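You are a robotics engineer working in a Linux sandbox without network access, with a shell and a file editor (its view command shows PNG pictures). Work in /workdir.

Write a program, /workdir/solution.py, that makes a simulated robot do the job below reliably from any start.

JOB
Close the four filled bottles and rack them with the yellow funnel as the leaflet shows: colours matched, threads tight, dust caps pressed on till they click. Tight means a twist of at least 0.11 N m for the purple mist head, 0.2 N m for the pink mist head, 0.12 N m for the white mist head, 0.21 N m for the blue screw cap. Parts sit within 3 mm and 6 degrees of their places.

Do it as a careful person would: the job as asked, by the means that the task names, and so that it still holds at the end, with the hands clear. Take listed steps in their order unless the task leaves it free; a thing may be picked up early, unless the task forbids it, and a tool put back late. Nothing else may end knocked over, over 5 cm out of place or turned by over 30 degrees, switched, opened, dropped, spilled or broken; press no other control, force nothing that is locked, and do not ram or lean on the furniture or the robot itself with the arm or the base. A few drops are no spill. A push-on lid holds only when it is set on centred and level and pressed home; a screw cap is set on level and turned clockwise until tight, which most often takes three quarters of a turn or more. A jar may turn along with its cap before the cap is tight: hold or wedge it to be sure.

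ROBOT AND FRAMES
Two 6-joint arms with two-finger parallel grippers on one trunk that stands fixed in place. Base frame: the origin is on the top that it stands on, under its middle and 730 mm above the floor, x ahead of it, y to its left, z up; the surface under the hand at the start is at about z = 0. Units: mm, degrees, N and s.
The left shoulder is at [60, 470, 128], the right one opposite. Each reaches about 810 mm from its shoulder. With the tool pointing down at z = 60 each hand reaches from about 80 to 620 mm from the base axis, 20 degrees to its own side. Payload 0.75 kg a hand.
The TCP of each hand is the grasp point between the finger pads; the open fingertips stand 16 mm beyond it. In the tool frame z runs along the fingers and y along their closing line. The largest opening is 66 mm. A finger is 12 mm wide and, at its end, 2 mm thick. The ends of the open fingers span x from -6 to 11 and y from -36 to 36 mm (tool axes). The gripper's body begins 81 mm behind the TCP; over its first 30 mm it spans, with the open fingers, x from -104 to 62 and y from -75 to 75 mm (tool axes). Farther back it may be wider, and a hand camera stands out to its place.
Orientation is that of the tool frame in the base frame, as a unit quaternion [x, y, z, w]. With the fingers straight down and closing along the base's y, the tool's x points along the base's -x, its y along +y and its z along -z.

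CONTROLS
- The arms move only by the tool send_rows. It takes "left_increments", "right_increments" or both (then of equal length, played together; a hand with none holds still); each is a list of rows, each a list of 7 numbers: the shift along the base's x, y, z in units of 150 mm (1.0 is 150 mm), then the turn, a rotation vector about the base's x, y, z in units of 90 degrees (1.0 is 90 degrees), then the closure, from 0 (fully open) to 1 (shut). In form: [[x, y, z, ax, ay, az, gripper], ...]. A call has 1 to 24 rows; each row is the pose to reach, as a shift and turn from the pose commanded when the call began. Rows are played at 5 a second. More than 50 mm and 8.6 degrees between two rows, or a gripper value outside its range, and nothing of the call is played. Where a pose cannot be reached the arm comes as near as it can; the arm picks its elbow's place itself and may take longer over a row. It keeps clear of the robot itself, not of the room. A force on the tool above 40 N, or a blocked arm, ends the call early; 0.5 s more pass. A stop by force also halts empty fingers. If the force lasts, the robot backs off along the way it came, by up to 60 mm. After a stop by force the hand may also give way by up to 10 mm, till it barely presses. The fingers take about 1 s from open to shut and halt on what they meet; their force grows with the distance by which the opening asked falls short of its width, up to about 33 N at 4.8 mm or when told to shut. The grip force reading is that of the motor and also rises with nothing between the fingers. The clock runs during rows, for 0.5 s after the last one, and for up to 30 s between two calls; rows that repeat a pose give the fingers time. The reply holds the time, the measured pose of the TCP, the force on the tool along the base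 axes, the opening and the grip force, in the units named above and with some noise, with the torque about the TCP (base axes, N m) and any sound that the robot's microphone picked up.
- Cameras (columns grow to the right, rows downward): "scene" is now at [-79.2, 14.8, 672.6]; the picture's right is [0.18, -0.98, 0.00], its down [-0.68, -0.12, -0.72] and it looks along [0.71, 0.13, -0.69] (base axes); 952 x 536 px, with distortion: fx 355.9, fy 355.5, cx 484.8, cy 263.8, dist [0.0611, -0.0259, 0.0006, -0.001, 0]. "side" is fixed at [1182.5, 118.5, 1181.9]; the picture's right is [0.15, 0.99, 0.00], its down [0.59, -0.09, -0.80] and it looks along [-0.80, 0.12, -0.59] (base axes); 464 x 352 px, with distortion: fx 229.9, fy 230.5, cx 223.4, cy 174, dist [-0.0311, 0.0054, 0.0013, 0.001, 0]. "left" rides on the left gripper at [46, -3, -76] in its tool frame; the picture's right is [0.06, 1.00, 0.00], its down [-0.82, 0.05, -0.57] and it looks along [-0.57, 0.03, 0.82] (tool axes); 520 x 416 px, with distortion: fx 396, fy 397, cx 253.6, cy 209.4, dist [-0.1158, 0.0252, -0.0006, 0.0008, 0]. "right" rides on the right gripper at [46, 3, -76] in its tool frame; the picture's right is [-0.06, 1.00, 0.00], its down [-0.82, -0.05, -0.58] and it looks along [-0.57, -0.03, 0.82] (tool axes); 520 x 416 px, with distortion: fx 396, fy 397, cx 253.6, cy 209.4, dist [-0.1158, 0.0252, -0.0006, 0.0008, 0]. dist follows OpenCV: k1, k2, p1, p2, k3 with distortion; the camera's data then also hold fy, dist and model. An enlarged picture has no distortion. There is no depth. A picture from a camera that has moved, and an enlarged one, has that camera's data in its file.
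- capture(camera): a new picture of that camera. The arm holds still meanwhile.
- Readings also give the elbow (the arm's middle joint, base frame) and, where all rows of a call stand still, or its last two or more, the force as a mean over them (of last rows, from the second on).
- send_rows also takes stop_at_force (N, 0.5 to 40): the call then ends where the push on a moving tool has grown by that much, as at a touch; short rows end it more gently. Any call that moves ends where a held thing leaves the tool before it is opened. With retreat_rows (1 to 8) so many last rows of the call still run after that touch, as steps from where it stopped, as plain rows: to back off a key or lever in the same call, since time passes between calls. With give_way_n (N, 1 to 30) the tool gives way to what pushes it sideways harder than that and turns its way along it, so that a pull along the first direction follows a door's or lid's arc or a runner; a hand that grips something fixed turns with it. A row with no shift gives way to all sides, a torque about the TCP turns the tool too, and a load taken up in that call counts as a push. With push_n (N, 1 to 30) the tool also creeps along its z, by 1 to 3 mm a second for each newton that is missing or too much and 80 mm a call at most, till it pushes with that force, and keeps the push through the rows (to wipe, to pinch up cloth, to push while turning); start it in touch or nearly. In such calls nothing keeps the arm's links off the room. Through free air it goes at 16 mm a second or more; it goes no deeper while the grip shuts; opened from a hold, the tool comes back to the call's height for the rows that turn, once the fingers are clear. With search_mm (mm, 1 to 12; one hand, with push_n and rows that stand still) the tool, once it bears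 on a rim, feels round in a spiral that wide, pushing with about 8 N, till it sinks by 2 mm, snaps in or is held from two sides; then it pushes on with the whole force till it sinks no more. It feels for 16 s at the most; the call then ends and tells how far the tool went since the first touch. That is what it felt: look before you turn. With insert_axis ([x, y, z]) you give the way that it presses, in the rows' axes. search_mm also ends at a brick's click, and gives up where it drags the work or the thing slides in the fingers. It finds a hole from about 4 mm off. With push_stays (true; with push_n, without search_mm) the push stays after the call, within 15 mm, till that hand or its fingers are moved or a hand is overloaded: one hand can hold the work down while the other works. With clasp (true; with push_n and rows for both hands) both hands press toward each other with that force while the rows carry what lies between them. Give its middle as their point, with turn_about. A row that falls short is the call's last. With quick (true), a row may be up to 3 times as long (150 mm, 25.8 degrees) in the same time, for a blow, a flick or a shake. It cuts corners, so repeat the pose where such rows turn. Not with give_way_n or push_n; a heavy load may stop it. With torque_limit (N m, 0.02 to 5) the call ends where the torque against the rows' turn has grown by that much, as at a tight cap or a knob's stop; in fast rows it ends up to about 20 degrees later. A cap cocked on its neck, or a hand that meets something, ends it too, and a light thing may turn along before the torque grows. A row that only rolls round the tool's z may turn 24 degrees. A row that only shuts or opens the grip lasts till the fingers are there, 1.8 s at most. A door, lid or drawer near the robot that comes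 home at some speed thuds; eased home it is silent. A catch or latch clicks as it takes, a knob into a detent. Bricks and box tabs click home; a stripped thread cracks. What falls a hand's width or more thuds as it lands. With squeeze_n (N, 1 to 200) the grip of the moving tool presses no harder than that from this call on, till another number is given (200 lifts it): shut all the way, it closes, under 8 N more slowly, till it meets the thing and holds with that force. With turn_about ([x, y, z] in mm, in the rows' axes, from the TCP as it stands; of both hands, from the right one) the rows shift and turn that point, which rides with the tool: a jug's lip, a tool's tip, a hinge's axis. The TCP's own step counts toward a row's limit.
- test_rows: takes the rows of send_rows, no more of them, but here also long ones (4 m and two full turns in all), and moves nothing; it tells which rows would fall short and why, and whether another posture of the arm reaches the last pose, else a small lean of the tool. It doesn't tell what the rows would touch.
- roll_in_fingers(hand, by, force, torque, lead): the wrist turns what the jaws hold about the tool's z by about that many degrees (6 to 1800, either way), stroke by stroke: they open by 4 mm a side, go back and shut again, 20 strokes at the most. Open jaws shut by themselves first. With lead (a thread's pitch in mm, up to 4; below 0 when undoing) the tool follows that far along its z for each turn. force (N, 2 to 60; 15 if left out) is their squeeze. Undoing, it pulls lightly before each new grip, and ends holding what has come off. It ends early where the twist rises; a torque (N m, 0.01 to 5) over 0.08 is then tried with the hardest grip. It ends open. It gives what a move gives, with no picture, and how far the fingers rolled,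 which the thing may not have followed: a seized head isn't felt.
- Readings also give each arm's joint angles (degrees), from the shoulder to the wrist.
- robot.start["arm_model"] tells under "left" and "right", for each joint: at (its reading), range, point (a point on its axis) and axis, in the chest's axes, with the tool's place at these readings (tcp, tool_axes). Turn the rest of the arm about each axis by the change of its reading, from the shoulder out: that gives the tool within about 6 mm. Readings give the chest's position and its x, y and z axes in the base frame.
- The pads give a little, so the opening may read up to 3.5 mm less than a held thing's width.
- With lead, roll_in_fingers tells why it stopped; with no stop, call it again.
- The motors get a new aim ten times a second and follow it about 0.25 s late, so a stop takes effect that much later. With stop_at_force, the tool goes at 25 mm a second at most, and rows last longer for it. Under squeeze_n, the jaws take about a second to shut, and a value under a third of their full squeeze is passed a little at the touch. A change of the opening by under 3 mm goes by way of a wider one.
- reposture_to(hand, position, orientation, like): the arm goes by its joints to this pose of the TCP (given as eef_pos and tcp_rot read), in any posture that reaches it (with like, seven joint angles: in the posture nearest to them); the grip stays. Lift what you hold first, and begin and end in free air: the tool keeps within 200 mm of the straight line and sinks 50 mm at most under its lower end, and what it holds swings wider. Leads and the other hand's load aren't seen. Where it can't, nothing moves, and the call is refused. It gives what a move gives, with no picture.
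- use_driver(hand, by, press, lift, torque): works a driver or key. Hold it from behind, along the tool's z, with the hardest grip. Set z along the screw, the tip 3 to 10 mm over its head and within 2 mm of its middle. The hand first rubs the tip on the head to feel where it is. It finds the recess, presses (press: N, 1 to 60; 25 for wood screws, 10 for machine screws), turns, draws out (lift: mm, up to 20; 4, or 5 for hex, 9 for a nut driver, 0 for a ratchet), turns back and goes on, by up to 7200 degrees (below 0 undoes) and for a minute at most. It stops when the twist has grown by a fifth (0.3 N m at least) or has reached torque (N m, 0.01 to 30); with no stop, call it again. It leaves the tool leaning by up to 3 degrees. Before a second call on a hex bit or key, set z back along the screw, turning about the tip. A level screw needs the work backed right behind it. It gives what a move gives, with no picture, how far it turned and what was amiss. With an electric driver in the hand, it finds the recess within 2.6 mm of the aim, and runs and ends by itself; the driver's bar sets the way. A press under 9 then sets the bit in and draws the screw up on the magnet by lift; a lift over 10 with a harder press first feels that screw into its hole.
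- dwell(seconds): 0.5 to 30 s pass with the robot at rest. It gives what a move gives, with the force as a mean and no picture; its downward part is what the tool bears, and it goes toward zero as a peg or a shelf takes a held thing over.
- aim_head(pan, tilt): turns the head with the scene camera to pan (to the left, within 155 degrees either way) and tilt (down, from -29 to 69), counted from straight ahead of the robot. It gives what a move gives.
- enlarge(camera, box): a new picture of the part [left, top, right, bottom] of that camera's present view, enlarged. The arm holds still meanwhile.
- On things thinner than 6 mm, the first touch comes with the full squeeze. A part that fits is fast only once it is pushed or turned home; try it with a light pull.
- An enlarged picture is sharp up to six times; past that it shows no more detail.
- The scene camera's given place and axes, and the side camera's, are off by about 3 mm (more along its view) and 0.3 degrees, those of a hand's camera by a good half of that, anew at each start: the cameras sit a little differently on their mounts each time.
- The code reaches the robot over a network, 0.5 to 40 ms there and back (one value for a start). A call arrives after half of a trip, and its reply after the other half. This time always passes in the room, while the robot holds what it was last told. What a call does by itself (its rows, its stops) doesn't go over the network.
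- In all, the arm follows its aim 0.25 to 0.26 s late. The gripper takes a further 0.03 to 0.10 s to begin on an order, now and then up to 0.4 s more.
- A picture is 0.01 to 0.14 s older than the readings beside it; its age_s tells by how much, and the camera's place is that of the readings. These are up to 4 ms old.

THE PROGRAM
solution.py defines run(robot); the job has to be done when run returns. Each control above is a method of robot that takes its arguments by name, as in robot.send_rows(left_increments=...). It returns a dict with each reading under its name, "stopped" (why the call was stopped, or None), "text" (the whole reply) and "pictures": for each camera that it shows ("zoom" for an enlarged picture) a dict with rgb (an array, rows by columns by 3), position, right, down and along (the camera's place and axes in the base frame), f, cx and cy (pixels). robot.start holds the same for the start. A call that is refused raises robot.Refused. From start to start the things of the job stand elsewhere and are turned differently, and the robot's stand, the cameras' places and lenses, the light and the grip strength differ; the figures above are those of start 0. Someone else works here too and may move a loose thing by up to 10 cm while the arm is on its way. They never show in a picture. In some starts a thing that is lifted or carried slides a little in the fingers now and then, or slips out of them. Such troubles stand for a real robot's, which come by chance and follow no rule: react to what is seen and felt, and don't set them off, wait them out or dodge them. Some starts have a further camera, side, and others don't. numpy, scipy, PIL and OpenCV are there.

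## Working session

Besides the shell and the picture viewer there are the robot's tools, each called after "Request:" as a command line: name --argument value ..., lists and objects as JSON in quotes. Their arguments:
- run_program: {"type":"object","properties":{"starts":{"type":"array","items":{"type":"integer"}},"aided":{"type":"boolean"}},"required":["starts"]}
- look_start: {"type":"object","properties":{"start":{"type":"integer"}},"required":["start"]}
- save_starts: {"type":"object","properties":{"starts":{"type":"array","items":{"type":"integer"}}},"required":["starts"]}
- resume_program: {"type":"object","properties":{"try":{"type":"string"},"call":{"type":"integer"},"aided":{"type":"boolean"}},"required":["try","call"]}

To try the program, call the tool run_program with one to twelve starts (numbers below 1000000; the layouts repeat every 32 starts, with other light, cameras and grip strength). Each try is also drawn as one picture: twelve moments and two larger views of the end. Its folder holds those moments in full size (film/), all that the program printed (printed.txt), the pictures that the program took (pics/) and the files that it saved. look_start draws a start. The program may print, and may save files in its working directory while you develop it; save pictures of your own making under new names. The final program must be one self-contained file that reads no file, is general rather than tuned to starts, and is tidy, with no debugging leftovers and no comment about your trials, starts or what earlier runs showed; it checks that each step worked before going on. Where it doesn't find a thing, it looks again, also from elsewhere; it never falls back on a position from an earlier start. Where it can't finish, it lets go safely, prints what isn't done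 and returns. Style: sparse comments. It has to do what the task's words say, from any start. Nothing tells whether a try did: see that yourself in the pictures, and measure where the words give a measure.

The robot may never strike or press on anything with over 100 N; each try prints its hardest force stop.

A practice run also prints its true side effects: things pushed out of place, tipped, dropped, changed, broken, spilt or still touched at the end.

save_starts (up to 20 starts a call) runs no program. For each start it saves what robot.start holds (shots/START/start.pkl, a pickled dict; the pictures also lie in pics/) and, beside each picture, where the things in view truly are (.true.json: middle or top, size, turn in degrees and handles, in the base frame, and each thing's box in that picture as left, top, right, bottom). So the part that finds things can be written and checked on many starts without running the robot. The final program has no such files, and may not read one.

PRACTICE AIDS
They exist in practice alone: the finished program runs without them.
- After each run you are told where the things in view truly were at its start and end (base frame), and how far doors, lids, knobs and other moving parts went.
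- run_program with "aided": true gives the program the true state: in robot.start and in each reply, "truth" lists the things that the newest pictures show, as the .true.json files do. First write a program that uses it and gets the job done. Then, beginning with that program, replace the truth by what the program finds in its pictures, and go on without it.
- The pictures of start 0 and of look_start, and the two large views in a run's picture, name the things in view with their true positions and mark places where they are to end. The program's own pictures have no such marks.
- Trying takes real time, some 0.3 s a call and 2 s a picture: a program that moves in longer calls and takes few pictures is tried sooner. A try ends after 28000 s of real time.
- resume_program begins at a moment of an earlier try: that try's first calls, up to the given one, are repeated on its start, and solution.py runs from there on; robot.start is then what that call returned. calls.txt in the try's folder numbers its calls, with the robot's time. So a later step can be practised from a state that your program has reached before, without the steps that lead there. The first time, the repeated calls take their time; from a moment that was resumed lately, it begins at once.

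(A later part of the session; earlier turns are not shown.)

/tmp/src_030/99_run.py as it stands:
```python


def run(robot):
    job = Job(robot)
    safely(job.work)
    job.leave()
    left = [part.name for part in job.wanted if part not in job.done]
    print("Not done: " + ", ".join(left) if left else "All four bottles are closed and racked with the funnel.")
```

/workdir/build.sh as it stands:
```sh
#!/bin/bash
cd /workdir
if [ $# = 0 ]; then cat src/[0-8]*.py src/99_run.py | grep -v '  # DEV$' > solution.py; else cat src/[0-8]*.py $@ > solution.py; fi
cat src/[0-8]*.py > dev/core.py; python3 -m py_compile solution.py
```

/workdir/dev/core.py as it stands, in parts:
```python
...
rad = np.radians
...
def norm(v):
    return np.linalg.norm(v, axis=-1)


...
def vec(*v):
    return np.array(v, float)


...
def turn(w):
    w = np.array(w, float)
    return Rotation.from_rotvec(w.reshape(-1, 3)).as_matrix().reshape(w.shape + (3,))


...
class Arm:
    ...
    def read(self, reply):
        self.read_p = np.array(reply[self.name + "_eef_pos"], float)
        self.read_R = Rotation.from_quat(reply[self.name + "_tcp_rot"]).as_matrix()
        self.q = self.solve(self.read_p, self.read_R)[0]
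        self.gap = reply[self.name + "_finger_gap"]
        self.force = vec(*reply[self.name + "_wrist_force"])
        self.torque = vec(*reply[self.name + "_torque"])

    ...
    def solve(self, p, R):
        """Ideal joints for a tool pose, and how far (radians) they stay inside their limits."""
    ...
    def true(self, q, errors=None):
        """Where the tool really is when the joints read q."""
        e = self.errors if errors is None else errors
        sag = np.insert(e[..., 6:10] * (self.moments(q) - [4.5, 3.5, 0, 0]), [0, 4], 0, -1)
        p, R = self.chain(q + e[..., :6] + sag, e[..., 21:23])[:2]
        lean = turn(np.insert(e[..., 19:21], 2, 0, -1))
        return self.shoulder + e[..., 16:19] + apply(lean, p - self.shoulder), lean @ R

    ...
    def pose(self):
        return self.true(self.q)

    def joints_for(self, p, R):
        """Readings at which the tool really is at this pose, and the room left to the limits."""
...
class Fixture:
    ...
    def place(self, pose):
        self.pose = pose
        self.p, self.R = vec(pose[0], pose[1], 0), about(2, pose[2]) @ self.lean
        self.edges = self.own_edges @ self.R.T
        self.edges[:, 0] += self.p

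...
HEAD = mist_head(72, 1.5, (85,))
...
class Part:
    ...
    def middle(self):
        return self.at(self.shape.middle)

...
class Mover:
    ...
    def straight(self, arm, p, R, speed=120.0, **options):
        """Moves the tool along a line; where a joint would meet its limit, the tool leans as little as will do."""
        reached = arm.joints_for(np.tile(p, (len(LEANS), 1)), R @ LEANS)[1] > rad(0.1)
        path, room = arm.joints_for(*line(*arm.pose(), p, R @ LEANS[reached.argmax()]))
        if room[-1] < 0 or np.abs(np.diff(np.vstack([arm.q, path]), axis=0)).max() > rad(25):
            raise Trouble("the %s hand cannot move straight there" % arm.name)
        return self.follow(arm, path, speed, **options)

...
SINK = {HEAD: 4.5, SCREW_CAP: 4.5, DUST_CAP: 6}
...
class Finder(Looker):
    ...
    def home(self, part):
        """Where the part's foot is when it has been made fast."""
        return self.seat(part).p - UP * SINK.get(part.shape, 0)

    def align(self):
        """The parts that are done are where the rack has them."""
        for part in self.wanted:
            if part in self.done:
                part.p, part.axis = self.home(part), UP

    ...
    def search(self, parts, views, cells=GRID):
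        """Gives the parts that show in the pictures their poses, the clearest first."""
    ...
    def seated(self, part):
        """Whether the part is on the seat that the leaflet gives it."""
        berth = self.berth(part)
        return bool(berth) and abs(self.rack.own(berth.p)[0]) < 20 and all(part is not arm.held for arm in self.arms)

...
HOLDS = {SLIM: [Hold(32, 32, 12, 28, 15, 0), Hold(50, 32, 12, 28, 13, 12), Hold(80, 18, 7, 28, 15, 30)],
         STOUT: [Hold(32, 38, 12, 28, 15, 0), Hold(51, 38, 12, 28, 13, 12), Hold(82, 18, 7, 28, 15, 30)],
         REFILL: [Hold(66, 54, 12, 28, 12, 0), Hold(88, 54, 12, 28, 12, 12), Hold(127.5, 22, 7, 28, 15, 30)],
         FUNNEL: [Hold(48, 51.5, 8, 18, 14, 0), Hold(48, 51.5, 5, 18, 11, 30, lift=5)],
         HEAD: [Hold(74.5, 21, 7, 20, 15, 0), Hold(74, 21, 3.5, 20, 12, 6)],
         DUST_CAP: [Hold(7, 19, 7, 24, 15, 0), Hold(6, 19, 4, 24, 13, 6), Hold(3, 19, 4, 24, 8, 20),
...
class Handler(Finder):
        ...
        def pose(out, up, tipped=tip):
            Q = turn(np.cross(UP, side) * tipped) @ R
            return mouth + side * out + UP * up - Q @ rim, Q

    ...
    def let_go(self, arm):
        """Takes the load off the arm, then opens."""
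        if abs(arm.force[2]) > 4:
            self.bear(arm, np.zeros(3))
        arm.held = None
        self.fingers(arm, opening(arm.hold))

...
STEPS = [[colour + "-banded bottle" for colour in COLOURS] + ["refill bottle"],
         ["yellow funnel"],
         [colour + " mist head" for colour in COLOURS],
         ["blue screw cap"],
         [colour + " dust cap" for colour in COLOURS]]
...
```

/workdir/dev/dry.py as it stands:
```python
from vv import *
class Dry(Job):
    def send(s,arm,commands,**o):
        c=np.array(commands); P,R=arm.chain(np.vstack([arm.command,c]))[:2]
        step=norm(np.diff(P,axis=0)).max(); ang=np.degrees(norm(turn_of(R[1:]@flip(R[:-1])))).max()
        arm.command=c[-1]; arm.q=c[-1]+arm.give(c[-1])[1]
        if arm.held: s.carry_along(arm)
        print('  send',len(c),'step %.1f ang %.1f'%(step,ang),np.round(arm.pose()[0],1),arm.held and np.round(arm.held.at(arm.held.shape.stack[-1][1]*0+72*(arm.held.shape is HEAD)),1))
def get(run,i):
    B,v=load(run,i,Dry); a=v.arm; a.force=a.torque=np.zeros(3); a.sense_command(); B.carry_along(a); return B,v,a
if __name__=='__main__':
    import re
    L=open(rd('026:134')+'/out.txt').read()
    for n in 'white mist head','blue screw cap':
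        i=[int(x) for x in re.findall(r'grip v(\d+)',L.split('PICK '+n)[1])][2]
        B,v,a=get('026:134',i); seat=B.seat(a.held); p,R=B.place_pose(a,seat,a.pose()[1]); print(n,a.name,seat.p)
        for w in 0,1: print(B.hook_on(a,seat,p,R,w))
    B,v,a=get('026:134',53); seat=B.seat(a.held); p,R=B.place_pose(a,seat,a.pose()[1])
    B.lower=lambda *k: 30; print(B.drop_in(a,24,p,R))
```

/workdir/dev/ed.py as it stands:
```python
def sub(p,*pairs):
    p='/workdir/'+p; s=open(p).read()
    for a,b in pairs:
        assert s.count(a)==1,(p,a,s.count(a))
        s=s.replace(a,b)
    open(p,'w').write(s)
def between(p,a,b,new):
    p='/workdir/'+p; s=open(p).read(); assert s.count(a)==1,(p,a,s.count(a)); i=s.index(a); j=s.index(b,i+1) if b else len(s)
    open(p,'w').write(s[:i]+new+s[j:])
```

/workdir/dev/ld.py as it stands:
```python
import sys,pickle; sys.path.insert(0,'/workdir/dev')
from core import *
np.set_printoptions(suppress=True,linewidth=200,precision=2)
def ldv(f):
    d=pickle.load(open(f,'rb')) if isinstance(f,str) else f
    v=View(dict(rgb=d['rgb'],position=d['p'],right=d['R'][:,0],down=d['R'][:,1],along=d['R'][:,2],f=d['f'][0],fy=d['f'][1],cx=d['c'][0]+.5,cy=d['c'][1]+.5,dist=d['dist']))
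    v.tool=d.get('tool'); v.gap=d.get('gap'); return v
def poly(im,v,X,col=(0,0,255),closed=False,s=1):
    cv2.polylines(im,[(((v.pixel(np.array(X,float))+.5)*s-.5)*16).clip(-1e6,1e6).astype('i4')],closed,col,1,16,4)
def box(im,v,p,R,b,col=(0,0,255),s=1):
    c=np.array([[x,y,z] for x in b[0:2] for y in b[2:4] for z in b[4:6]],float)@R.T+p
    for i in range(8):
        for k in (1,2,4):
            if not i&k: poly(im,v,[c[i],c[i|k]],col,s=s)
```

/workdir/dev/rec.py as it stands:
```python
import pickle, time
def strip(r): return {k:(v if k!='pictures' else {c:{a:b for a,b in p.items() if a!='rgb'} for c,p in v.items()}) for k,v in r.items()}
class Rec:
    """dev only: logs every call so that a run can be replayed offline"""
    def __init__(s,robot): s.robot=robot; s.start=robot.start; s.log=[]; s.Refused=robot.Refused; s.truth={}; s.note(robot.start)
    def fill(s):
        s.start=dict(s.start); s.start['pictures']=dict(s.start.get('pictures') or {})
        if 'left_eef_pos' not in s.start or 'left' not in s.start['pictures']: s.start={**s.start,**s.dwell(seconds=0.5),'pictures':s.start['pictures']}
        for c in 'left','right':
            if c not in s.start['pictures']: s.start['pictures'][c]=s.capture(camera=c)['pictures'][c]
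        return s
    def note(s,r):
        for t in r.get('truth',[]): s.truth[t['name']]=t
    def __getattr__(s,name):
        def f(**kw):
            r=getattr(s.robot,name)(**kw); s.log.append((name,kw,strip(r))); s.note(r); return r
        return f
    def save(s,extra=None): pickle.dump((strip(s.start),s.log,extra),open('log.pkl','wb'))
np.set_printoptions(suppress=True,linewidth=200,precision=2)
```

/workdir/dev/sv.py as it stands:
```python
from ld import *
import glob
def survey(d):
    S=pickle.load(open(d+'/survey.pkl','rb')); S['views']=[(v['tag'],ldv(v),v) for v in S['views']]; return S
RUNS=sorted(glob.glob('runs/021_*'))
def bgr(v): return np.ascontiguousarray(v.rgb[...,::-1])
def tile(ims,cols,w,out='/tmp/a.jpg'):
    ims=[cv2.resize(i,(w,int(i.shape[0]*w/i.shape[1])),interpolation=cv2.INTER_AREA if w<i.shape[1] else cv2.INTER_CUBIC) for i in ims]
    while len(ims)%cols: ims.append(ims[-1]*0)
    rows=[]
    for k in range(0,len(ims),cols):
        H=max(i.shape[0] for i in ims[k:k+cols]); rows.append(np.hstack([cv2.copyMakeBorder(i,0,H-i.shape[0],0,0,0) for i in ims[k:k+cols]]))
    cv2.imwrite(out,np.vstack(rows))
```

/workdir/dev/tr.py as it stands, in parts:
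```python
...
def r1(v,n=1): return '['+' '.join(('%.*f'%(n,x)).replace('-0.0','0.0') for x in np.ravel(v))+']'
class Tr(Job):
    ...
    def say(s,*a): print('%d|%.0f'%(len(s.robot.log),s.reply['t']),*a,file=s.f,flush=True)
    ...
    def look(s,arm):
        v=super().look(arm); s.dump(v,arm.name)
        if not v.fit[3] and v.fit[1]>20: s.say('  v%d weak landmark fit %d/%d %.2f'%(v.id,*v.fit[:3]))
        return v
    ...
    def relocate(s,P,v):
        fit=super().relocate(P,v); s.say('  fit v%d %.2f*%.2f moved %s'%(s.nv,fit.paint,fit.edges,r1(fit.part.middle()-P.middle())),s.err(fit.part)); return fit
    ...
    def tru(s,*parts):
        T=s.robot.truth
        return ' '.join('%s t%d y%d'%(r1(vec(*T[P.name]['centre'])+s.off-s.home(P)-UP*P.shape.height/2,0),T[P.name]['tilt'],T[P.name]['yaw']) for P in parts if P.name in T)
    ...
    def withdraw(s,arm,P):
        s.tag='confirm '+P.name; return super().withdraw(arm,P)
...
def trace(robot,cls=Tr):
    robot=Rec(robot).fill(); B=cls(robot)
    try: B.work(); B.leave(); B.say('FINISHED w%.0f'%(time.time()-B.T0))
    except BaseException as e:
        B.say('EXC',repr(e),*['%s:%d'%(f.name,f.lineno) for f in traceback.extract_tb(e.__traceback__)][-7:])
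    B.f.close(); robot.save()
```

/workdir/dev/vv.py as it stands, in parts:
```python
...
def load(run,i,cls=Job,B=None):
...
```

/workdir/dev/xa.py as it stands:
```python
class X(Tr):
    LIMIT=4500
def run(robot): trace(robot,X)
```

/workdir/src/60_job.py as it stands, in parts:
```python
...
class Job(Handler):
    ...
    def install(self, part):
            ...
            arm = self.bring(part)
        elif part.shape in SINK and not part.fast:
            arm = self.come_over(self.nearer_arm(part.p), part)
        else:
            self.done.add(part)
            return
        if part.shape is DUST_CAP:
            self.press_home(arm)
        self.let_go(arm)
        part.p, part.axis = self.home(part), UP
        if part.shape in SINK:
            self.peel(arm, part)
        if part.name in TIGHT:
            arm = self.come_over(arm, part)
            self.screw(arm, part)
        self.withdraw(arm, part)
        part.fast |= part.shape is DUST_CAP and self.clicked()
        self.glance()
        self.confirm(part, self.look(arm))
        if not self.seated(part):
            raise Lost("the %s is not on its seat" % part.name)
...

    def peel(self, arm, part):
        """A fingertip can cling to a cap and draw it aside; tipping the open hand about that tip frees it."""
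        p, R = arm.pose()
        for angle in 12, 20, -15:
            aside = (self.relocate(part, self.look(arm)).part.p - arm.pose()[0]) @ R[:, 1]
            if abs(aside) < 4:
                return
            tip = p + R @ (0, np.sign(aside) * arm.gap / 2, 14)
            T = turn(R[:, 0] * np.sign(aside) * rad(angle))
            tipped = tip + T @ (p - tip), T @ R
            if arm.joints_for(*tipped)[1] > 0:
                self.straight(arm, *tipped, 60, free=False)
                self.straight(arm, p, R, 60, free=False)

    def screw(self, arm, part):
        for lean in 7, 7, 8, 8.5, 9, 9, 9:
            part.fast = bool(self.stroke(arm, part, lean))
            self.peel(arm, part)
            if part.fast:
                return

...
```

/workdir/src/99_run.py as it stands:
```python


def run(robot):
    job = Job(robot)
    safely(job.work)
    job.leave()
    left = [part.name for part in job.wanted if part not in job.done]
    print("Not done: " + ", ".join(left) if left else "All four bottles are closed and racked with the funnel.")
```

View /tmp/a.jpg

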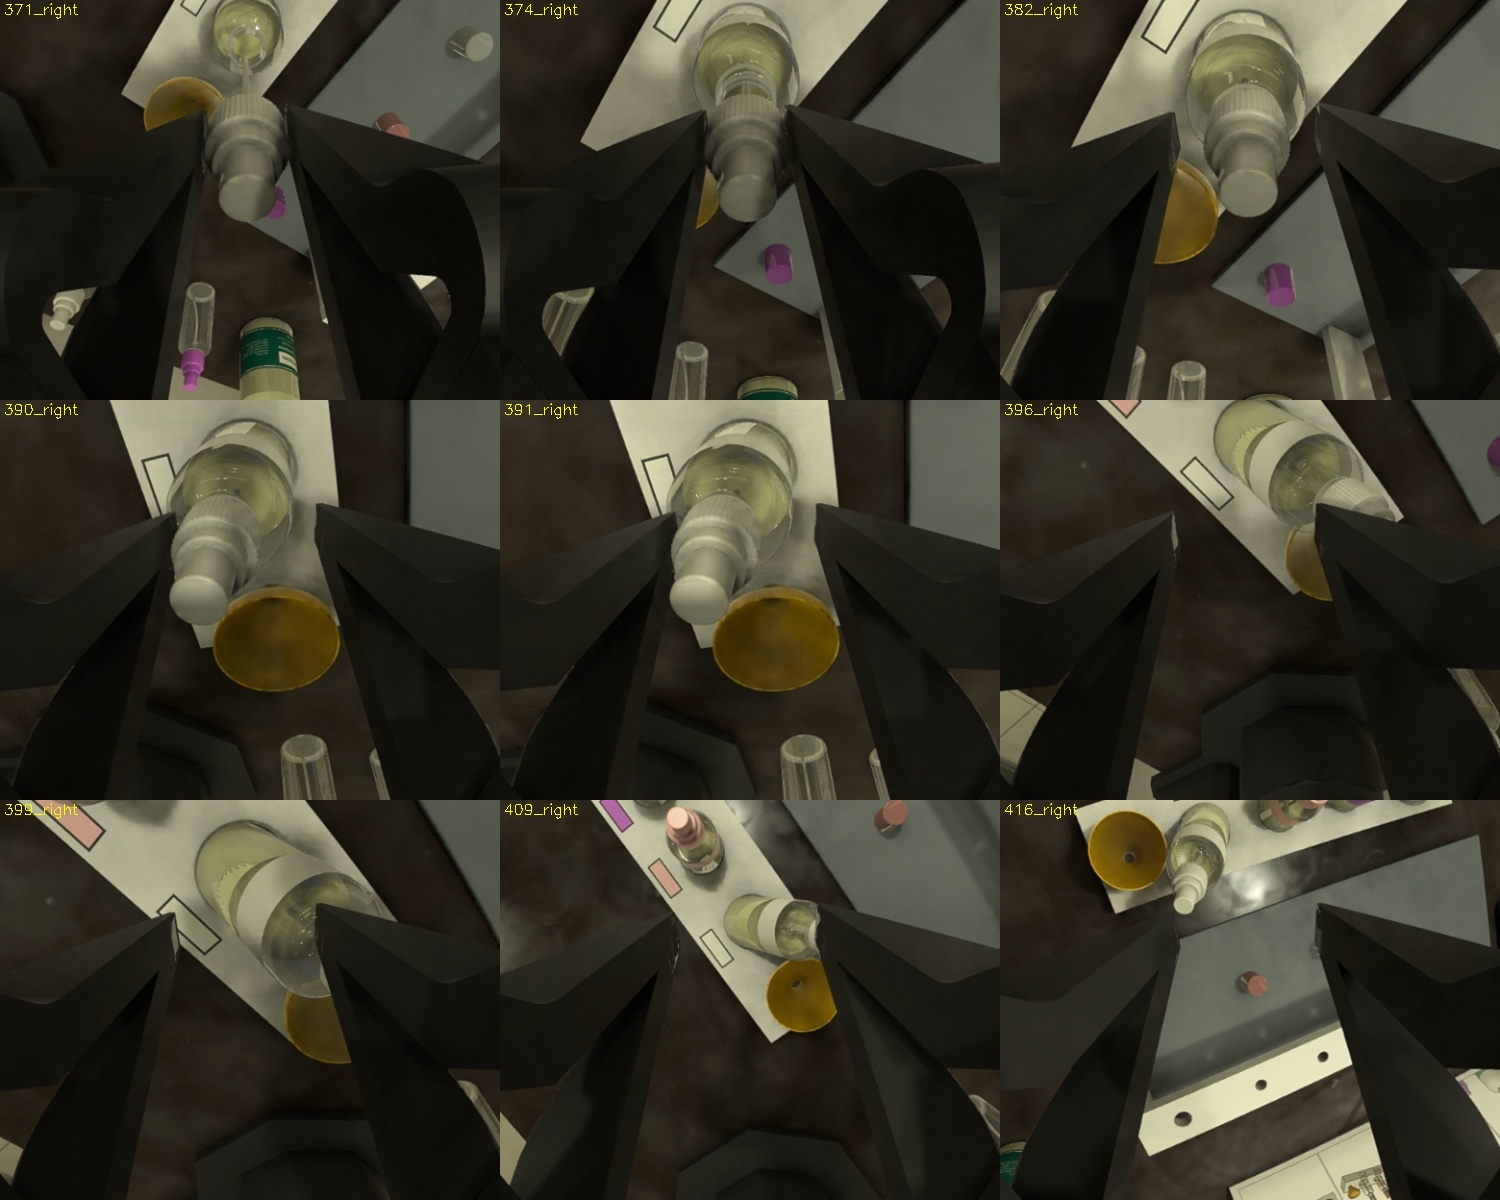

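```bash
cd /workdir && cat > /tmp/c5.py <<'E'
import sys,json; sys.path.insert(0,'/workdir/dev')
from dry import *
st=pickle.load(open('shots/30/start.pkl','rb'))
class F: start=st
B=Dry(F()); a=B.right
j=json.load(open('runs/031_start286/pics/391_right.json')); A=np.array([j['right'],j['down'],j['along']]).T
R=Rotation.from_matrix(A@a.mount_R.T).as_matrix(); p=j['position']-R@a.mount_p; q=a.solve(p,R)[0]; print(p,np.degrees(q))
for s in 1,-1:
  for ang in 12,20,-15:
    tip=p+R@(0,s*18,14); T=turn(R[:,0]*s*rad(ang)); q2,room=a.solve(tip+T@(p-tip),T@R); print(s,ang,np.degrees(q2).round(0),np.degrees(room).round(1))
# how often did peels run, and at what wrist angle
for run in sorted(glob.glob('runs/029_*')+glob.glob('runs/030_*')):
    L=open(run+'/out.txt').read().split('\n'); st,log,ex=pickle.load(open(run+'/log.pkl','rb')); o=[]
    for k,l in enumerate(L):
        if ' fit v' in l and k and ('stroke' in L[k-1]):
            n=0
            while ' fit v' in L[k+n] : n+=1
            c=[int(x.split('|')[0]) for x in L[k:k+n]]; d=[b-a_ for a_,b in zip(c,c[1:])]
            d=[x for x in d if x in(1,3)]
            if d: o.append((int(log[c[0]-2][2]['right_joint angles'][6]),d))
    print(run[5:],o)
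E
./py /tmp/c5.py
```

```text
[ 207.25 -202.47  113.52] [ 60.28  -8.14 121.84   1.61  62.24 163.73]
1 12 [ 52.  -5. 119.  14.  68. 150.] 24.6
1 20 [ 47.  -2. 117.  21.  73. 143.] 31.7
1 -15 [  71.   -9.  125.  -17.   59. -176.] -1.2
-1 12 [ 69. -10. 124. -13.  61. 179.] -4.4
-1 20 [  75.   -9.  125.  -22.   62. -170.] 5.0
-1 -15 [ 51.  -4. 119.  17.  68. 147.] 27.7
029_start192 []
029_start194 []
029_start195 []
029_start205 []
029_start207 []
029_start208 []
029_start209 []
029_start212 []
030_start165 [(59, [3]), (47, [3, 3]), (55, [3]), (164, [3]), (-43, [3])]
030_start182 [(47, [3]), (45, [3]), (49, [3]), (-46, [3])]
030_start231 [(67, [3]), (-4, [3, 3])]
030_start232 []
030_start233 [(-5, [3, 3, 3])]
030_start234 [(45, [3]), (47, [3]), (-35, [3])]
030_start236 [(50, [3]), (53, [3]), (84, [3]), (-45, [3])]
030_start247 [(53, [3]), (64, [3]), (-48, [3, 3])]
030_start251 [(55, [3]), (54, [3]), (83, [3])]
030_start255 [(52, [3]), (-34, [3])]
```

```bash
cd /workdir && cat > /tmp/c6.py <<'E'
import sys,json,re; sys.path.insert(0,'/workdir/dev')
from vv import *
ims=[]
for run in sorted(glob.glob('runs/030_*')):
    L=open(run+'/out.txt').read().split('\n')
    for k,l in enumerate(L):
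        if ' fit v' in l and k and ('stroke' in L[k-1] or 'lower' in L[k-1] or 'bear' in L[k-1] or 'HOOK' in L[k-1]):
            n=0
            while ' fit v' in L[k+n] : n+=1
            c=[int(x.split('|')[0]) for x in L[k:k+n]]; d=[b-a_ for a_,b in zip(c,c[1:])]
            if d.count(3)>=2 or d[:1]==[3] and 'stroke' not in L[k-1]:
                print(run); print('\n'.join(x[:130] for x in L[k-1:k+n]))
                if d.count(3)<2: continue
                row=[]
                for x in L[k:k+n]:
                    i=int(re.search(r'v(\d+)',x).group(1)); B,v=load(run,i); im=cv2.resize(bgr(v)[40:340,110:410],(300,300)); cv2.putText(im,'%s %d'%(run[-3:],i),(3,14),0,.5,(0,255,255),1); row.append(im)
                ims.append(np.hstack((row+[row[0]*0]*5)[:5]))
cv2.imwrite('/tmp/a.jpg',np.vstack(ims))
E
./py /tmp/c6.py
```

```text
runs/030_start165
378|603   stroke 545 TIGHT [1 -3 2] t5 y-158 [1 -4 1] t5 y129
379|603   fit v98 0.32*0.53 moved [4.8 -6.6 0.0] e[4 -3 -1] t0/5
382|608   fit v99 0.52*0.77 moved [0.3 0.5 0.0] e[0 0 -1] t0/0
385|610   fit v101 0.45*0.69 moved [1.0 0.1 0.0] e[1 -0 -1] t0/0
runs/030_start165
518|803   bear [-0 -0 -13] z 126.5 F [3 6 14]
521|805   fit v132 0.58*0.84 moved [0.0 -0.5 0.1] e[-0 -1 -1] t0/0
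524|808   fit v134 0.31*0.93 moved [0.1 -0.4 0.0] e[0 -0 -1] t0/0
runs/030_start165
549|844   bear [-0 -0 -13] z 126.2 F [1 2 6]
552|846   fit v140 0.65*0.84 moved [0.0 0.0 0.1] e[-0 0 -1] t0/0
555|849   fit v142 0.62*1.00 moved [0.3 -0.1 0.0] e[-0 0 -1] t0/0
runs/030_start165
580|884   bear [-0 -0 -18] z 126.9 F [4 8 22]
583|886   fit v148 0.48*0.82 moved [0.3 0.3 0.1] e[0 1 -1] t0/0
586|888   fit v150 0.21*0.92 moved [0.2 0.1 0.0] e[-0 1 -1] t0/0
runs/030_start182
425|627   bear [-0 -0 -13] z 125.2 F [0 1 7]
428|629   fit v103 0.62*0.90 moved [-0.1 -0.1 0.1] e[0 -0 -1] t0/0
431|631   fit v105 0.64*0.77 moved [0.4 -0.2 0.0] e[1 -0 -1] t0/0
runs/030_start182
457|669   bear [-0 -0 -13] z 127.6 F [0 2 7]
460|671   fit v111 0.66*0.73 moved [-0.3 -0.4 0.0] e[0 0 -1] t0/0
463|674   fit v113 0.61*0.85 moved [-0.5 -0.6 0.0] e[0 -0 -1] t0/0
runs/030_start182
488|709   bear [-0 -0 -13] z 129.2 F [1 2 7]
491|711   fit v119 0.54*0.91 moved [-1.2 -0.1 0.0] e[-1 1 -1] t0/0
494|714   fit v121 0.49*0.85 moved [-1.1 -0.3 0.0] e[-1 1 -1] t0/0
runs/030_start231
488|745   stroke 519 TIGHT [6 -1 3] t5 y-48 [11 -1 3] t4 y86
489|745   fit v112 0.62*0.81 moved [10.1 -2.4 0.1] e[-0 -1 -2] t0/4
492|749   fit v113 0.76*1.00 moved [-0.7 0.4 -0.2] e[-0 -1 0] t0/0
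495|754   fit v114 0.80*0.98 moved [-0.6 0.6 -0.2] e[-0 -0 0] t0/0
500|760   fit v116 0.75*1.00 moved [-0.7 0.3 -0.1] e[-0 -1 0] t0/0
runs/030_start231
527|802   bear [-0 -0 -8] z 128.6 F [2 3 2]
529|803   fit v122 0.20*0.95 moved [0.0 -0.2 0.0] e[-0 -0 -1] t0/0
532|808   fit v123 0.21*0.95 moved [0.0 -0.1 0.0] e[-0 0 -1] t0/0
535|813   fit v124 0.21*0.89 moved [0.1 -0.3 0.0] e[-0 -0 -1] t0/0
540|819   fit v126 0.46*0.83 moved [0.2 0.1 0.0] e[0 0 -1] t0/0
runs/030_start231
563|853   bear [-0 -0 -13] z 126.7 F [3 3 11]
566|855   fit v132 0.66*0.84 moved [0.7 -0.1 0.0] e[1 -0 -1] t0/0
569|858   fit v134 0.63*0.92 moved [0.2 0.2 0.0] e[0 0 -1] t0/0
runs/030_start231
593|894   bear [-0 -0 -13] z 127.6 F [2 3 8]
596|896   fit v140 0.62*0.94 moved [-0.3 -0.5 0.1] e[-0 0 -1] t0/0
599|898   fit v142 0.45*0.86 moved [-0.2 -0.6 0.1] e[-0 -0 -1] t0/0
runs/030_start233
367|579   stroke 460 TIGHT [4 1 4] t4 y-124 [9 3 3] t4 y-8
368|579   fit v91 0.64*0.85 moved [9.8 1.5 0.0] e[1 -2 -3] t0/4
371|584   fit v92 0.80*0.96 moved [-1.2 -0.1 -0.2] e[-1 -0 0] t0/0
374|589   fit v93 0.79*0.96 moved [-0.8 0.1 -0.1] e[-1 -0 0] t0/0
377|591   fit v95 0.79*0.95 moved [-0.7 0.1 -0.1] e[-1 -0 0] t0/0
runs/030_start233
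430|669   bear [-0 -0 -13] z 126.7 F [1 4 10]
433|671   fit v109 0.61*0.89 moved [-0.8 -0.1 0.1] e[0 0 -1] t0/0
436|673   fit v111 0.35*0.98 moved [-0.1 -0.2 0.0] e[1 0 -1] t0/0
runs/030_start233
461|713   bear [-0 -0 -13] z 127.7 F [2 2 2]
463|714   fit v117 0.56*0.83 moved [-0.6 0.5 0.1] e[0 0 -1] t0/0
466|716   fit v119 0.41*0.91 moved [-0.6 0.6 0.0] e[0 0 -1] t0/0
runs/030_start234
463|743   bear [-0 -0 -13] z 126.6 F [2 4 11]
466|746   fit v122 0.58*0.86 moved [0.4 0.4 0.0] e[1 0 -1] t0/0
469|748   fit v124 0.62*0.79 moved [-0.3 -0.2 0.0] e[0 -0 -1] t0/0
runs/030_start234
498|786   bear [-0 -0 -28] z 123.4 F [1 0 16]
501|788   fit v130 0.64*0.87 moved [-0.4 0.1 0.1] e[0 1 -1] t0/0
504|791   fit v132 0.62*0.94 moved [-0.3 -0.2 0.0] e[0 0 -1] t0/0
runs/030_start234
531|831   bear [-0 -0 -13] z 128.2 F [1 2 4]
534|833   fit v138 0.60*0.97 moved [0.5 0.2 0.1] e[1 0 -1] t0/0
537|835   fit v140 0.40*0.93 moved [0.2 0.3 0.0] e[1 0 -1] t0/0
runs/030_start236
461|720   bear [-0 -0 -13] z 125.1 F [1 1 7]
464|722   fit v119 0.62*0.83 moved [0.5 -0.6 0.1] e[1 -1 -1] t0/0
467|725   fit v121 0.61*0.90 moved [0.1 -0.9 0.0] e[0 -1 -1] t0/0
runs/030_start236
491|760   bear [-0 -0 -13] z 127.2 F [1 2 8]
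494|762   fit v127 0.65*0.72 moved [0.0 0.1 0.1] e[0 0 -1] t0/0
497|764   fit v129 0.63*0.86 moved [0.3 0.0 0.1] e[1 0 -1] t0/0
runs/030_start236
532|814   bear [-0 -0 -13] z 129.6 F [-0 -1 3]
534|815   fit v137 0.45*0.85 moved [-0.4 -0.5 0.1] e[-0 1 -1] t0/0
537|818   fit v139 0.43*0.84 moved [-0.6 -0.4 0.0] e[-1 1 -1] t0/0
runs/030_start247
199|322   HOOK pur 0 OK 8 (4.4 -0.2 0.7 F2 b0) (-0.4 0.1 0.7 F3 b0) (-6.1 1.7 -3.4 F-0 b5) (-3.2 -0.1 -6.2 F-1 b3) [3 -1 6] t1 y-5
201|323   fit v58 0.54*0.62 moved [-1.3 4.8 0.0] e[0 5 -5] t0/0
204|327   fit v59 0.56*0.56 moved [-1.1 5.3 0.0] e[0 5 -4] t0/0
runs/030_start247
377|587   stroke 443 TIGHT [2 3 2] t4 y-14 [6 7 1] t4 y-130
378|587   fit v96 0.61*0.74 moved [5.5 8.2 0.0] e[-0 1 -1] t0/4
381|591   fit v97 0.47*0.89 moved [-0.4 -0.8 -0.1] e[1 0 0] t0/0
384|594   fit v99 0.66*0.90 moved [-0.1 -0.8 -0.1] e[1 0 0] t0/0
runs/030_start247
429|662   bear [-0 -0 -13] z 125.6 F [1 2 6]
432|664   fit v110 0.64*0.91 moved [-0.6 -1.3 0.1] e[-1 0 -1] t0/0
435|666   fit v112 0.54*0.89 moved [-0.7 -1.2 0.1] e[-1 0 -1] t0/0
runs/030_start247
456|697   bear [-0 -0 -13] z 128.6 F [1 2 4]
458|698   fit v118 0.42*0.89 moved [0.1 0.9 0.1] e[0 1 -1] t0/0
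461|701   fit v120 0.20*0.91 moved [0.2 0.5 0.0] e[0 0 -1] t0/0
runs/030_start247
484|733   bear [-0 -0 -13] z 125.2 F [1 1 3]
486|734   fit v126 0.63*0.79 moved [-0.6 -0.6 0.1] e[1 1 -1] t0/0
489|737   fit v128 0.58*0.93 moved [-0.7 -1.0 0.0] e[1 0 -1] t0/0
runs/030_start251
414|645   bear [-0 -0 -18] z 125.4 F [3 5 18]
417|648   fit v102 0.59*0.67 moved [-0.9 0.8 0.0] e[-1 1 -1] t0/0
420|651   fit v104 0.66*0.86 moved [-0.4 0.6 0.0] e[-0 1 -1] t0/0
runs/030_start251
442|684   bear [-0 -0 -13] z 127.3 F [2 2 2]
444|686   fit v110 0.53*0.91 moved [1.1 -0.5 0.1] e[1 -0 -1] t0/0
447|688   fit v112 0.62*0.81 moved [0.8 -0.6 0.0] e[0 -0 -1] t0/0
runs/030_start251
470|720   bear [-0 -0 -13] z 126.9 F [2 4 9]
473|723   fit v118 0.52*0.79 moved [-0.3 -0.7 0.1] e[1 0 -1] t0/0
476|726   fit v120 0.59*0.90 moved [-0.3 -0.8 0.1] e[0 -0 -1] t0/0
runs/030_start255
431|682   bear [-0 -0 -13] z 124.9 F [1 2 6]
434|684   fit v115 0.55*0.77 moved [0.2 -0.3 0.0] e[0 0 -1] t0/0
437|687   fit v117 0.64*0.97 moved [-0.4 -0.6 0.0] e[-0 0 -1] t0/0
runs/030_start255
458|720   bear [-0 -0 -13] z 127.0 F [1 2 7]
461|722   fit v123 0.61*0.81 moved [-0.3 0.1 0.1] e[-0 1 -1] t0/0
464|724   fit v125 0.31*0.80 moved [0.1 0.1 0.0] e[0 1 -1] t0/0
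runs/030_start255
485|757   bear [-0 -0 -13] z 128.7 F [3 2 6]
488|759   fit v131 0.60*0.93 moved [-0.2 0.6 0.1] e[1 0 -1] t0/0
491|762   fit v133 0.43*0.92 moved [-0.6 0.9 0.0] e[0 0 -1] t0/0
```

View /tmp/a.jpg

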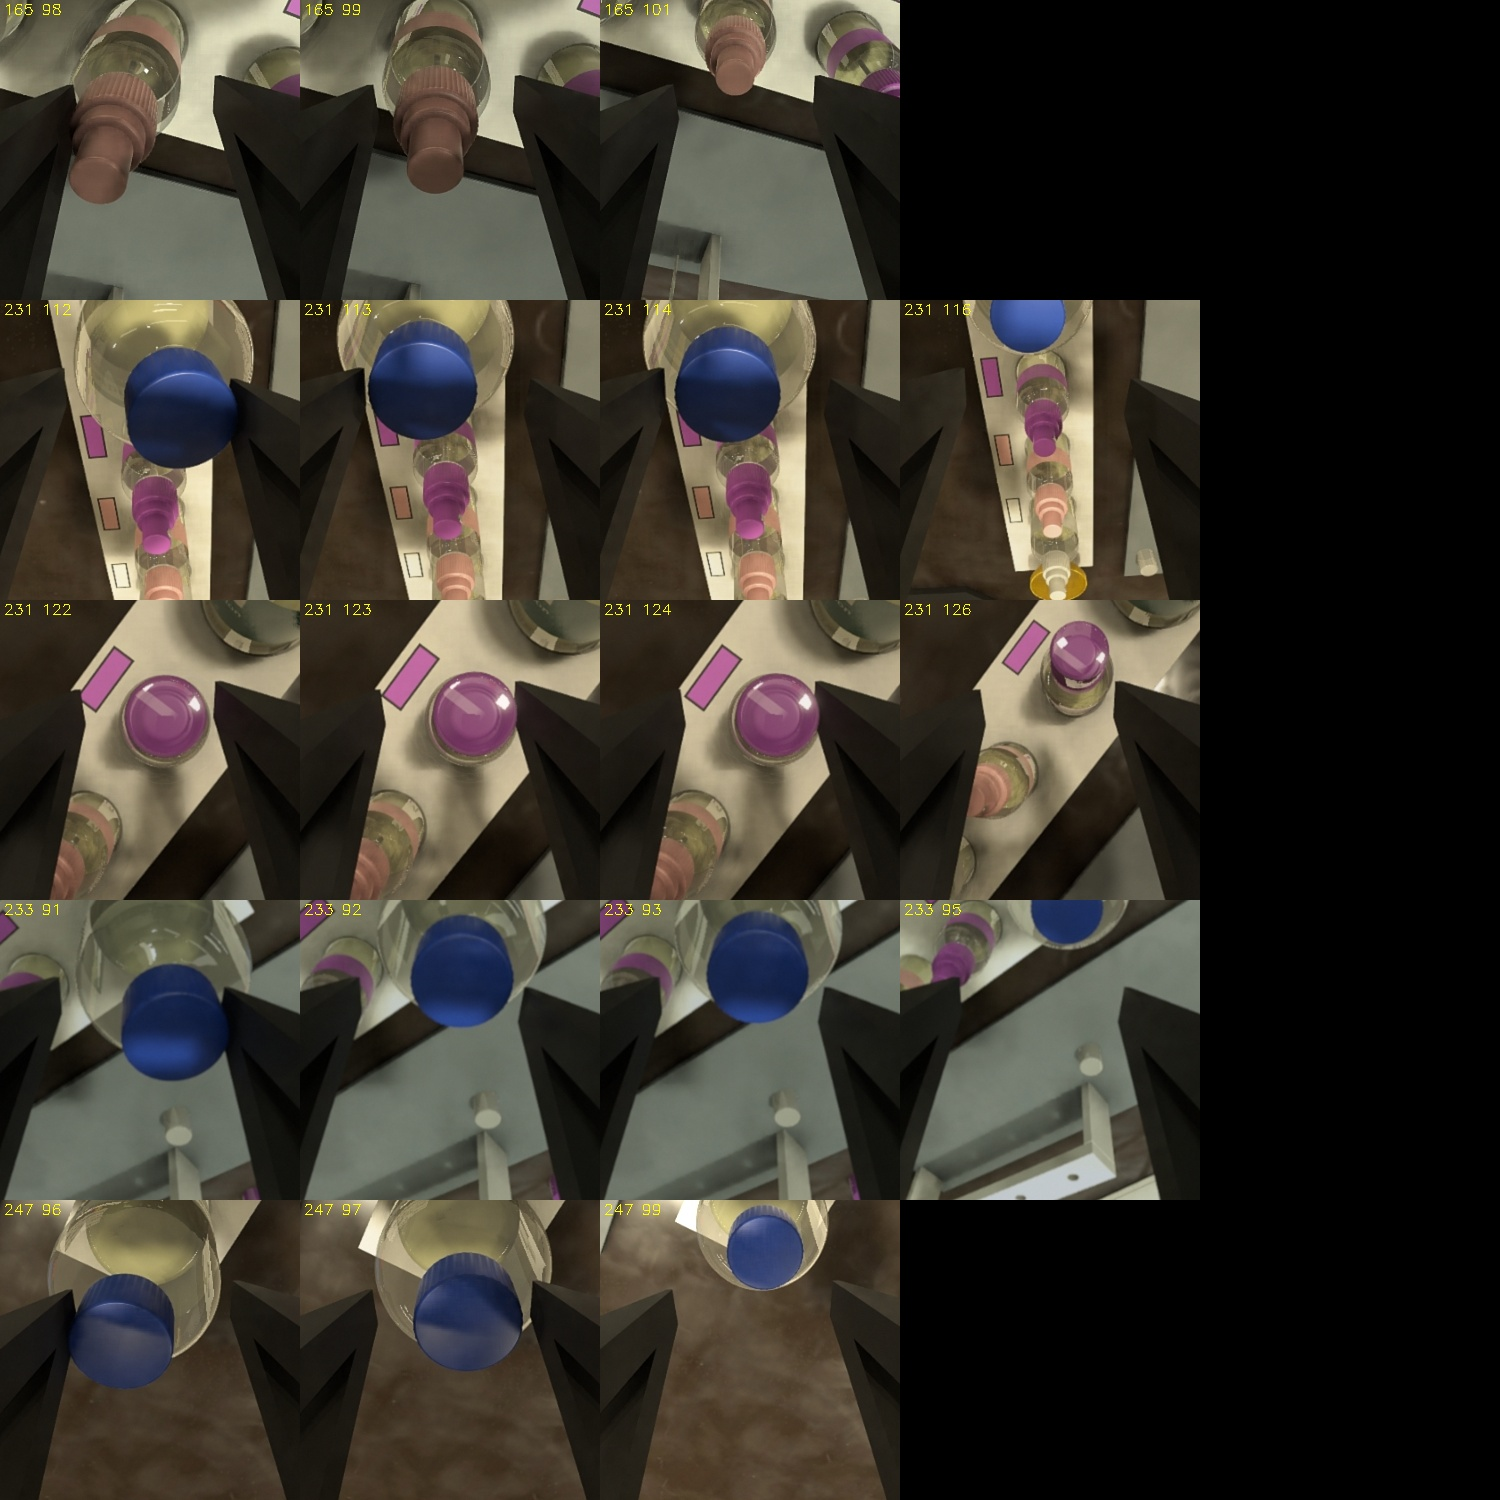

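```bash
cd /workdir && cat > /tmp/ed1.py <<'E'
import sys; sys.path.insert(0,'/workdir/dev')
from ed import *
between('src/60_job.py','    def peel(self, arm, part):','    def screw(self','''    def peel(self, arm, part):
        """A fingertip can cling to a cap and draw it aside; tipping the open hand about that tip frees it.
        Near the end of its range, the wrist rolls back meanwhile."""
        p, R = arm.pose()
        centred = p + R[:, 1] * ((part.middle() - p) @ R[:, 1])
        rolls = turn(R[:, 2] * rad([0, 12, -12, 24, -24, 36, -36])[:, None])
        for angle in 12, 20, -15, 25:
            p = arm.pose()[0]
            aside = (self.relocate(part, self.look(arm)).part.middle() - p) @ R[:, 1]
            if abs(aside) < 4:
                return
            tip = p + R @ (0, np.sign(aside) * arm.gap / 2, 14)
            T = turn(R[:, 0] * np.sign(aside) * rad(angle)) @ rolls
            q, room = arm.joints_for(tip + T @ (p - tip), T @ R)
            usable = (room > rad(2)) & (np.abs(q - arm.q).max(1) < 1)
            if usable.any():
                self.straight(arm, *arm.true(q[usable.argmax()]), 60, free=False)
                self.straight(arm, centred, R, 60, free=False)

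''')
sub('src/60_job.py',
('''                self.let_go(arm)
            if arm.hold and arm.pose()''','''                self.let_go(arm)
            if part.shape in SINK and part.p is not None and self.seated(part):
                if norm(arm.pose()[0] - part.middle()) < 15:
                    self.peel(arm, part)
            if arm.hold and arm.pose()'''))
E
./py /tmp/ed1.py; ./build.sh dev/rec.py dev/tr.py dev/xa.py; for f in runs/030_*/out.txt; do echo -n "${f:14:3} "; awk '/SCREW/{n=$3} /   roll/{t=$9;b=bt;bt=$9} /stroke.*TIGHT/{printf "%s %s Tz%s | ", substr(n,1,3),$3,t}' $f; echo; done; grep -A12 "SCREW pink" runs/030_start231/out.txt | cut -c1-120
```

```text
165 pur 555 Tz-0.08 | pin 545 Tz-0.22 | whi 552 Tz-0.07 | blu 450 Tz-0.14 | 
182 pur 543 Tz-0.06 | pin 543 Tz-0.15 | whi 548 Tz-0.16 | blu 445 Tz-0.38 | 
231 pur 563 Tz-0.29 | pin 585 Tz-0.14 | whi 557 Tz-0.09 | blu 519 Tz-0.05 | 
232 
233 pur 554 Tz-0.16 | pin 549 Tz-0.16 | whi 541 Tz-0.11 | blu 460 Tz-0.09 | 
234 pur 545 Tz-0.08 | pin 544 Tz-0.25 | whi 546 Tz-0.17 | blu 455 Tz-0.02 | 
236 pur 547 Tz-0.25 | pin 550 Tz-0.13 | whi 582 Tz-0.14 | blu 446 Tz-0.24 | 
247 pur 549 Tz-0.16 | pin 562 Tz-0.16 | whi 550 Tz-0.05 | blu 443 Tz-0.24 | 
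251 pur 553 Tz-0.12 | pin 552 Tz-0.19 | whi 582 Tz-0.09 | blu 440 Tz-0.32 | 
255 pur 549 Tz-0.23 | pin 550 Tz-0.24 | whi 557 Tz-0.13 | blu 459 Tz-0.04 | 
323|501  SCREW pink mist head w1433
326|508   shut gap 18.8 F[-0 -0 0]
328|512    roll 164 z 107.8 lean 0.4 Tz -0.04 F[3 7 11] 
330|515   stroke 329  [-1 0 0] t0 y-55 [-1 1 1] t0 y-28
331|515   fit v84 0.51*0.75 moved [-1.4 -0.9 0.2] e[-0 -2 -1] t0/0
334|521   shut gap 19.2 F[-0 3 0]
336|524    roll -14 z 107.3 lean 0.4 Tz 0.03 F[1 1 7] 
338|530    roll 91 z 106.3 lean 6.5 Tz -0.14 F[-0 -2 2] STOP
340|533   stroke 585 TIGHT [-0 0 0] t0 y-90 [-0 1 0] t0 y86
341|533   fit v85 0.42*0.82 moved [0.2 1.2 0.0] e[1 0 -1] t0/0
343|535   glance v86 rack moved [-0.7 0.6 -0.1]
344|535   fit v87 0.43*0.65 moved [0.7 0.5 0.0] e[0 0 -0] t0/0
344|535 DONE pink mist head [0 -0 0] t0 y86
```

```bash
cd /workdir; cat > /tmp/c7.py <<'E'
import pickle,glob,re,numpy as np
for run in ['runs/030_start234','runs/030_start255']:
    st,log,ex=pickle.load(open(run+'/log.pkl','rb'))
    for i,(n,kw,r) in enumerate(log):
        if 'torque_limit' in kw and r['stopped']: print(kw['torque_limit'],r['stopped'][:200],r['right_torque'],log[i-1][2].get('right_torque'))
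E
./py /tmp/c7.py
```

```text
0.15 stopped in row 9 (right hand): the torque grew by the amount asked; the commanded pose is now the measured one [0.35, -0.11, -0.08] [0.26, -0.03, -0.04]
0.24000000000000002 stopped in row 9 (right hand): the torque grew by the amount asked; the commanded pose is now the measured one [0.29, -0.01, -0.25] [0.39, 0.15, -0.02]
0.16 stopped in row 9 (right hand): the torque grew by the amount asked; the commanded pose is now the measured one [0.08, 0.11, -0.17] [0.25, -0.05, 0.02]
0.25 stopped in row 10 (right hand): the torque grew by the amount asked; the commanded pose is now the measured one [0.41, -0.02, -0.02] [-0.13, -0.09, -0.04]
0.15 stopped in row 10 (right hand): the torque grew by the amount asked; the commanded pose is now the measured one [0.3, 0.04, -0.23] [0.25, 0.11, -0.01]
0.24000000000000002 stopped in row 10 (right hand): the torque grew by the amount asked; the commanded pose is now the measured one [0.2, 0.02, -0.24] [0.3, -0.02, 0.02]
0.16 stopped in row 11 (right hand): the torque grew by the amount asked; the commanded pose is now the measured one [0.14, -0.01, -0.13] [0.24, 0.03, 0.0]
0.25 stopped in row 11 (right hand): the torque grew by the amount asked; the commanded pose is now the measured one [0.18, 0.02, -0.04] [-0.49, 0.09, -0.01]
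```

```bash
cd /workdir && grep -h fixtures runs/030_start236/out.txt runs/030_start231/out.txt; cat > dev/xp.py <<'E'
class X(Tr):
    LIMIT=600
    def work(s):
        a=s.right; a.closure=1-36/66; a.hold=HOLDS[HEAD][0]
        s.rack.place(vec(210,-140,0)); s.board.place(vec(365,-140,0)); s.leaflet.place(vec(560,-40,0))
        for n in STEPS[0]+STEPS[1]+STEPS[2][:2]: s.done.add(s.parts[n])
        s.align(); P=s.parts['white mist head']; P.p=s.home(P); P.turned=329
        s.casts['right']=np.log(vec(100,1,1)).astype('f4')*0+vec(4.6,0,0).astype('f4')
        s.look(a); s.look(a); s.say('pose',r1(a.pose()[0]),r1(np.degrees(a.q)),s.tru(P))
        s.peel(a,P); s.say('peeled',r1(a.pose()[0]),r1(np.degrees(a.q)),s.tru(P))
        s.screw(a,P); s.withdraw(a,P); s.look(a); s.say('end',s.tru(P))
def run(robot): trace(robot,X)
E
./build.sh dev/rec.py dev/tr.py dev/xp.py
```

```text
6|5 fixtures [205.62 -87.22 0.00] [360.54 -87.65 0.00] [569.82 -106.85 0.07]
6|5 fixtures [210.15 -138.06 0.00] [364.87 -137.67 0.00] [571.60 -174.72 0.06]
```

Request:
resume_program --try "031_start286" --call 350 --aided true

```text
start 286: the program ran to its end; ended at 592 s after 33 calls; force stops 0; side effects: none; picture: runs/032_start286/film.png
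truly, at the start (base frame, mm): yellow funnel middle [498.0, -261.0, 30.0], turned -78.0 degrees; purple-banded bottle middle [494.0, -174.0, 46.0], turned 178.0 degrees; pink-banded bottle middle [180.0, 122.0, 46.0], turned 109.0 degrees; white-banded bottle middle [499.0, 40.0, 47.0], turned 135.0 degrees; refill bottle middle [367.0, 7.0, 78.0], turned 140.0 degrees; purple mist head middle [405.0, -195.0, 74.0], turned -90.0 degrees; purple dust cap middle [278.0, -334.0, 10.0], turned -89.0 degrees; pink mist head middle [405.0, -250.0, 74.0], turned -90.0 degrees; pink dust cap middle [350.0, -214.0, 19.0], turned -40.0 degrees; white mist head middle [405.0, -140.0, 74.0], turned -90.0 degrees; blue screw cap middle [235.0, 114.0, 8.0], turned -75.0 degrees; purple spray button middle [339.0, -473.0, 107.0], slid to -0.0 (shut 0.0, open 5.0); pink spray button middle [282.0, -481.0, 107.0], slid to -0.0 (shut 0.0, open 5.0); flip lid of the solution bottle middle [444.0, -488.0, 163.0], turned to -0.0 degrees (shut 0.0, open 150.0); green spray button middle [330.0, 370.0, 109.0], slid to -0.0 (shut 0.0, open 5.0); purple spray head middle [339.0, -473.0, 75.0], turned -30.0 degrees
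truly, at the end (base frame, mm): yellow funnel middle [219.0, -294.0, 40.0], turned -24.0 degrees; purple-banded bottle middle [218.0, -103.0, 54.0], turned -156.0 degrees; pink-banded bottle middle [219.0, -165.0, 54.0], turned 131.0 degrees; white-banded bottle middle [219.0, -232.0, 55.0], turned 140.0 degrees; refill bottle middle [217.0, -29.0, 78.0], turned 120.0 degrees; purple mist head middle [218.0, -103.0, 69.0], turned 129.0 degrees; purple dust cap middle [321.0, -321.0, 19.0], turned 130.0 degrees; pink mist head middle [219.0, -165.0, 69.0], turned 127.0 degrees; pink dust cap middle [350.0, -214.0, 19.0], turned -40.0 degrees; white mist head middle [219.0, -232.0, 72.0], turned 173.0 degrees; white dust cap middle [346.0, -135.0, 19.0], turned -10.0 degrees; blue screw cap middle [235.0, 114.0, 8.0], turned -75.0 degrees; flip lid of the solution bottle middle [444.0, -488.0, 163.0], turned to -0.0 degrees (shut 0.0, open 150.0); pink spray button middle [282.0, -481.0, 107.0], slid to -0.0 (shut 0.0, open 5.0); purple spray button middle [339.0, -473.0, 107.0], slid to -0.0 (shut 0.0, open 5.0); teal cap middle [444.0, -489.0, 153.0], turned 160.0 degrees
truly, parts that move: purple spray button slides from 0 (shut) to 5 (open) mm: -0 at the start, -0 to -0 on the way, -0 at the end; pink spray button slides from 0 (shut) to 5 (open) mm: -0 at the start, -0 to -0 on the way, -0 at the end; flip lid of the solution bottle turns from 0 (shut) to 150 (open) degrees: -0 at the start, -0 to -0 on the way, -0 at the end; green spray button slides from 0 (shut) to 5 (open) mm: -0 at the start, -0 to -0 on the way, -0 at the end; white spray button slides from 0 (shut) to 5 (open) mm: -0 at the start, -0 to -0 on the way, -0 at the end; blue spray button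 slides from 0 (shut) to 5 (open) mm: -0 at the start, -0 to -0 on the way, -0 at the end; dip tube of the white head turns from -32 (shut) to 32 (open) degrees: -0.1 at the start, -0.1 to -0.1 on the way, -0.1 at the end; dip tube of the pink head turns from -32 (shut) to 32 (open) degrees: -0.1 at the start, -0.1 to -0.1 on the way, -0.1 at the end
```

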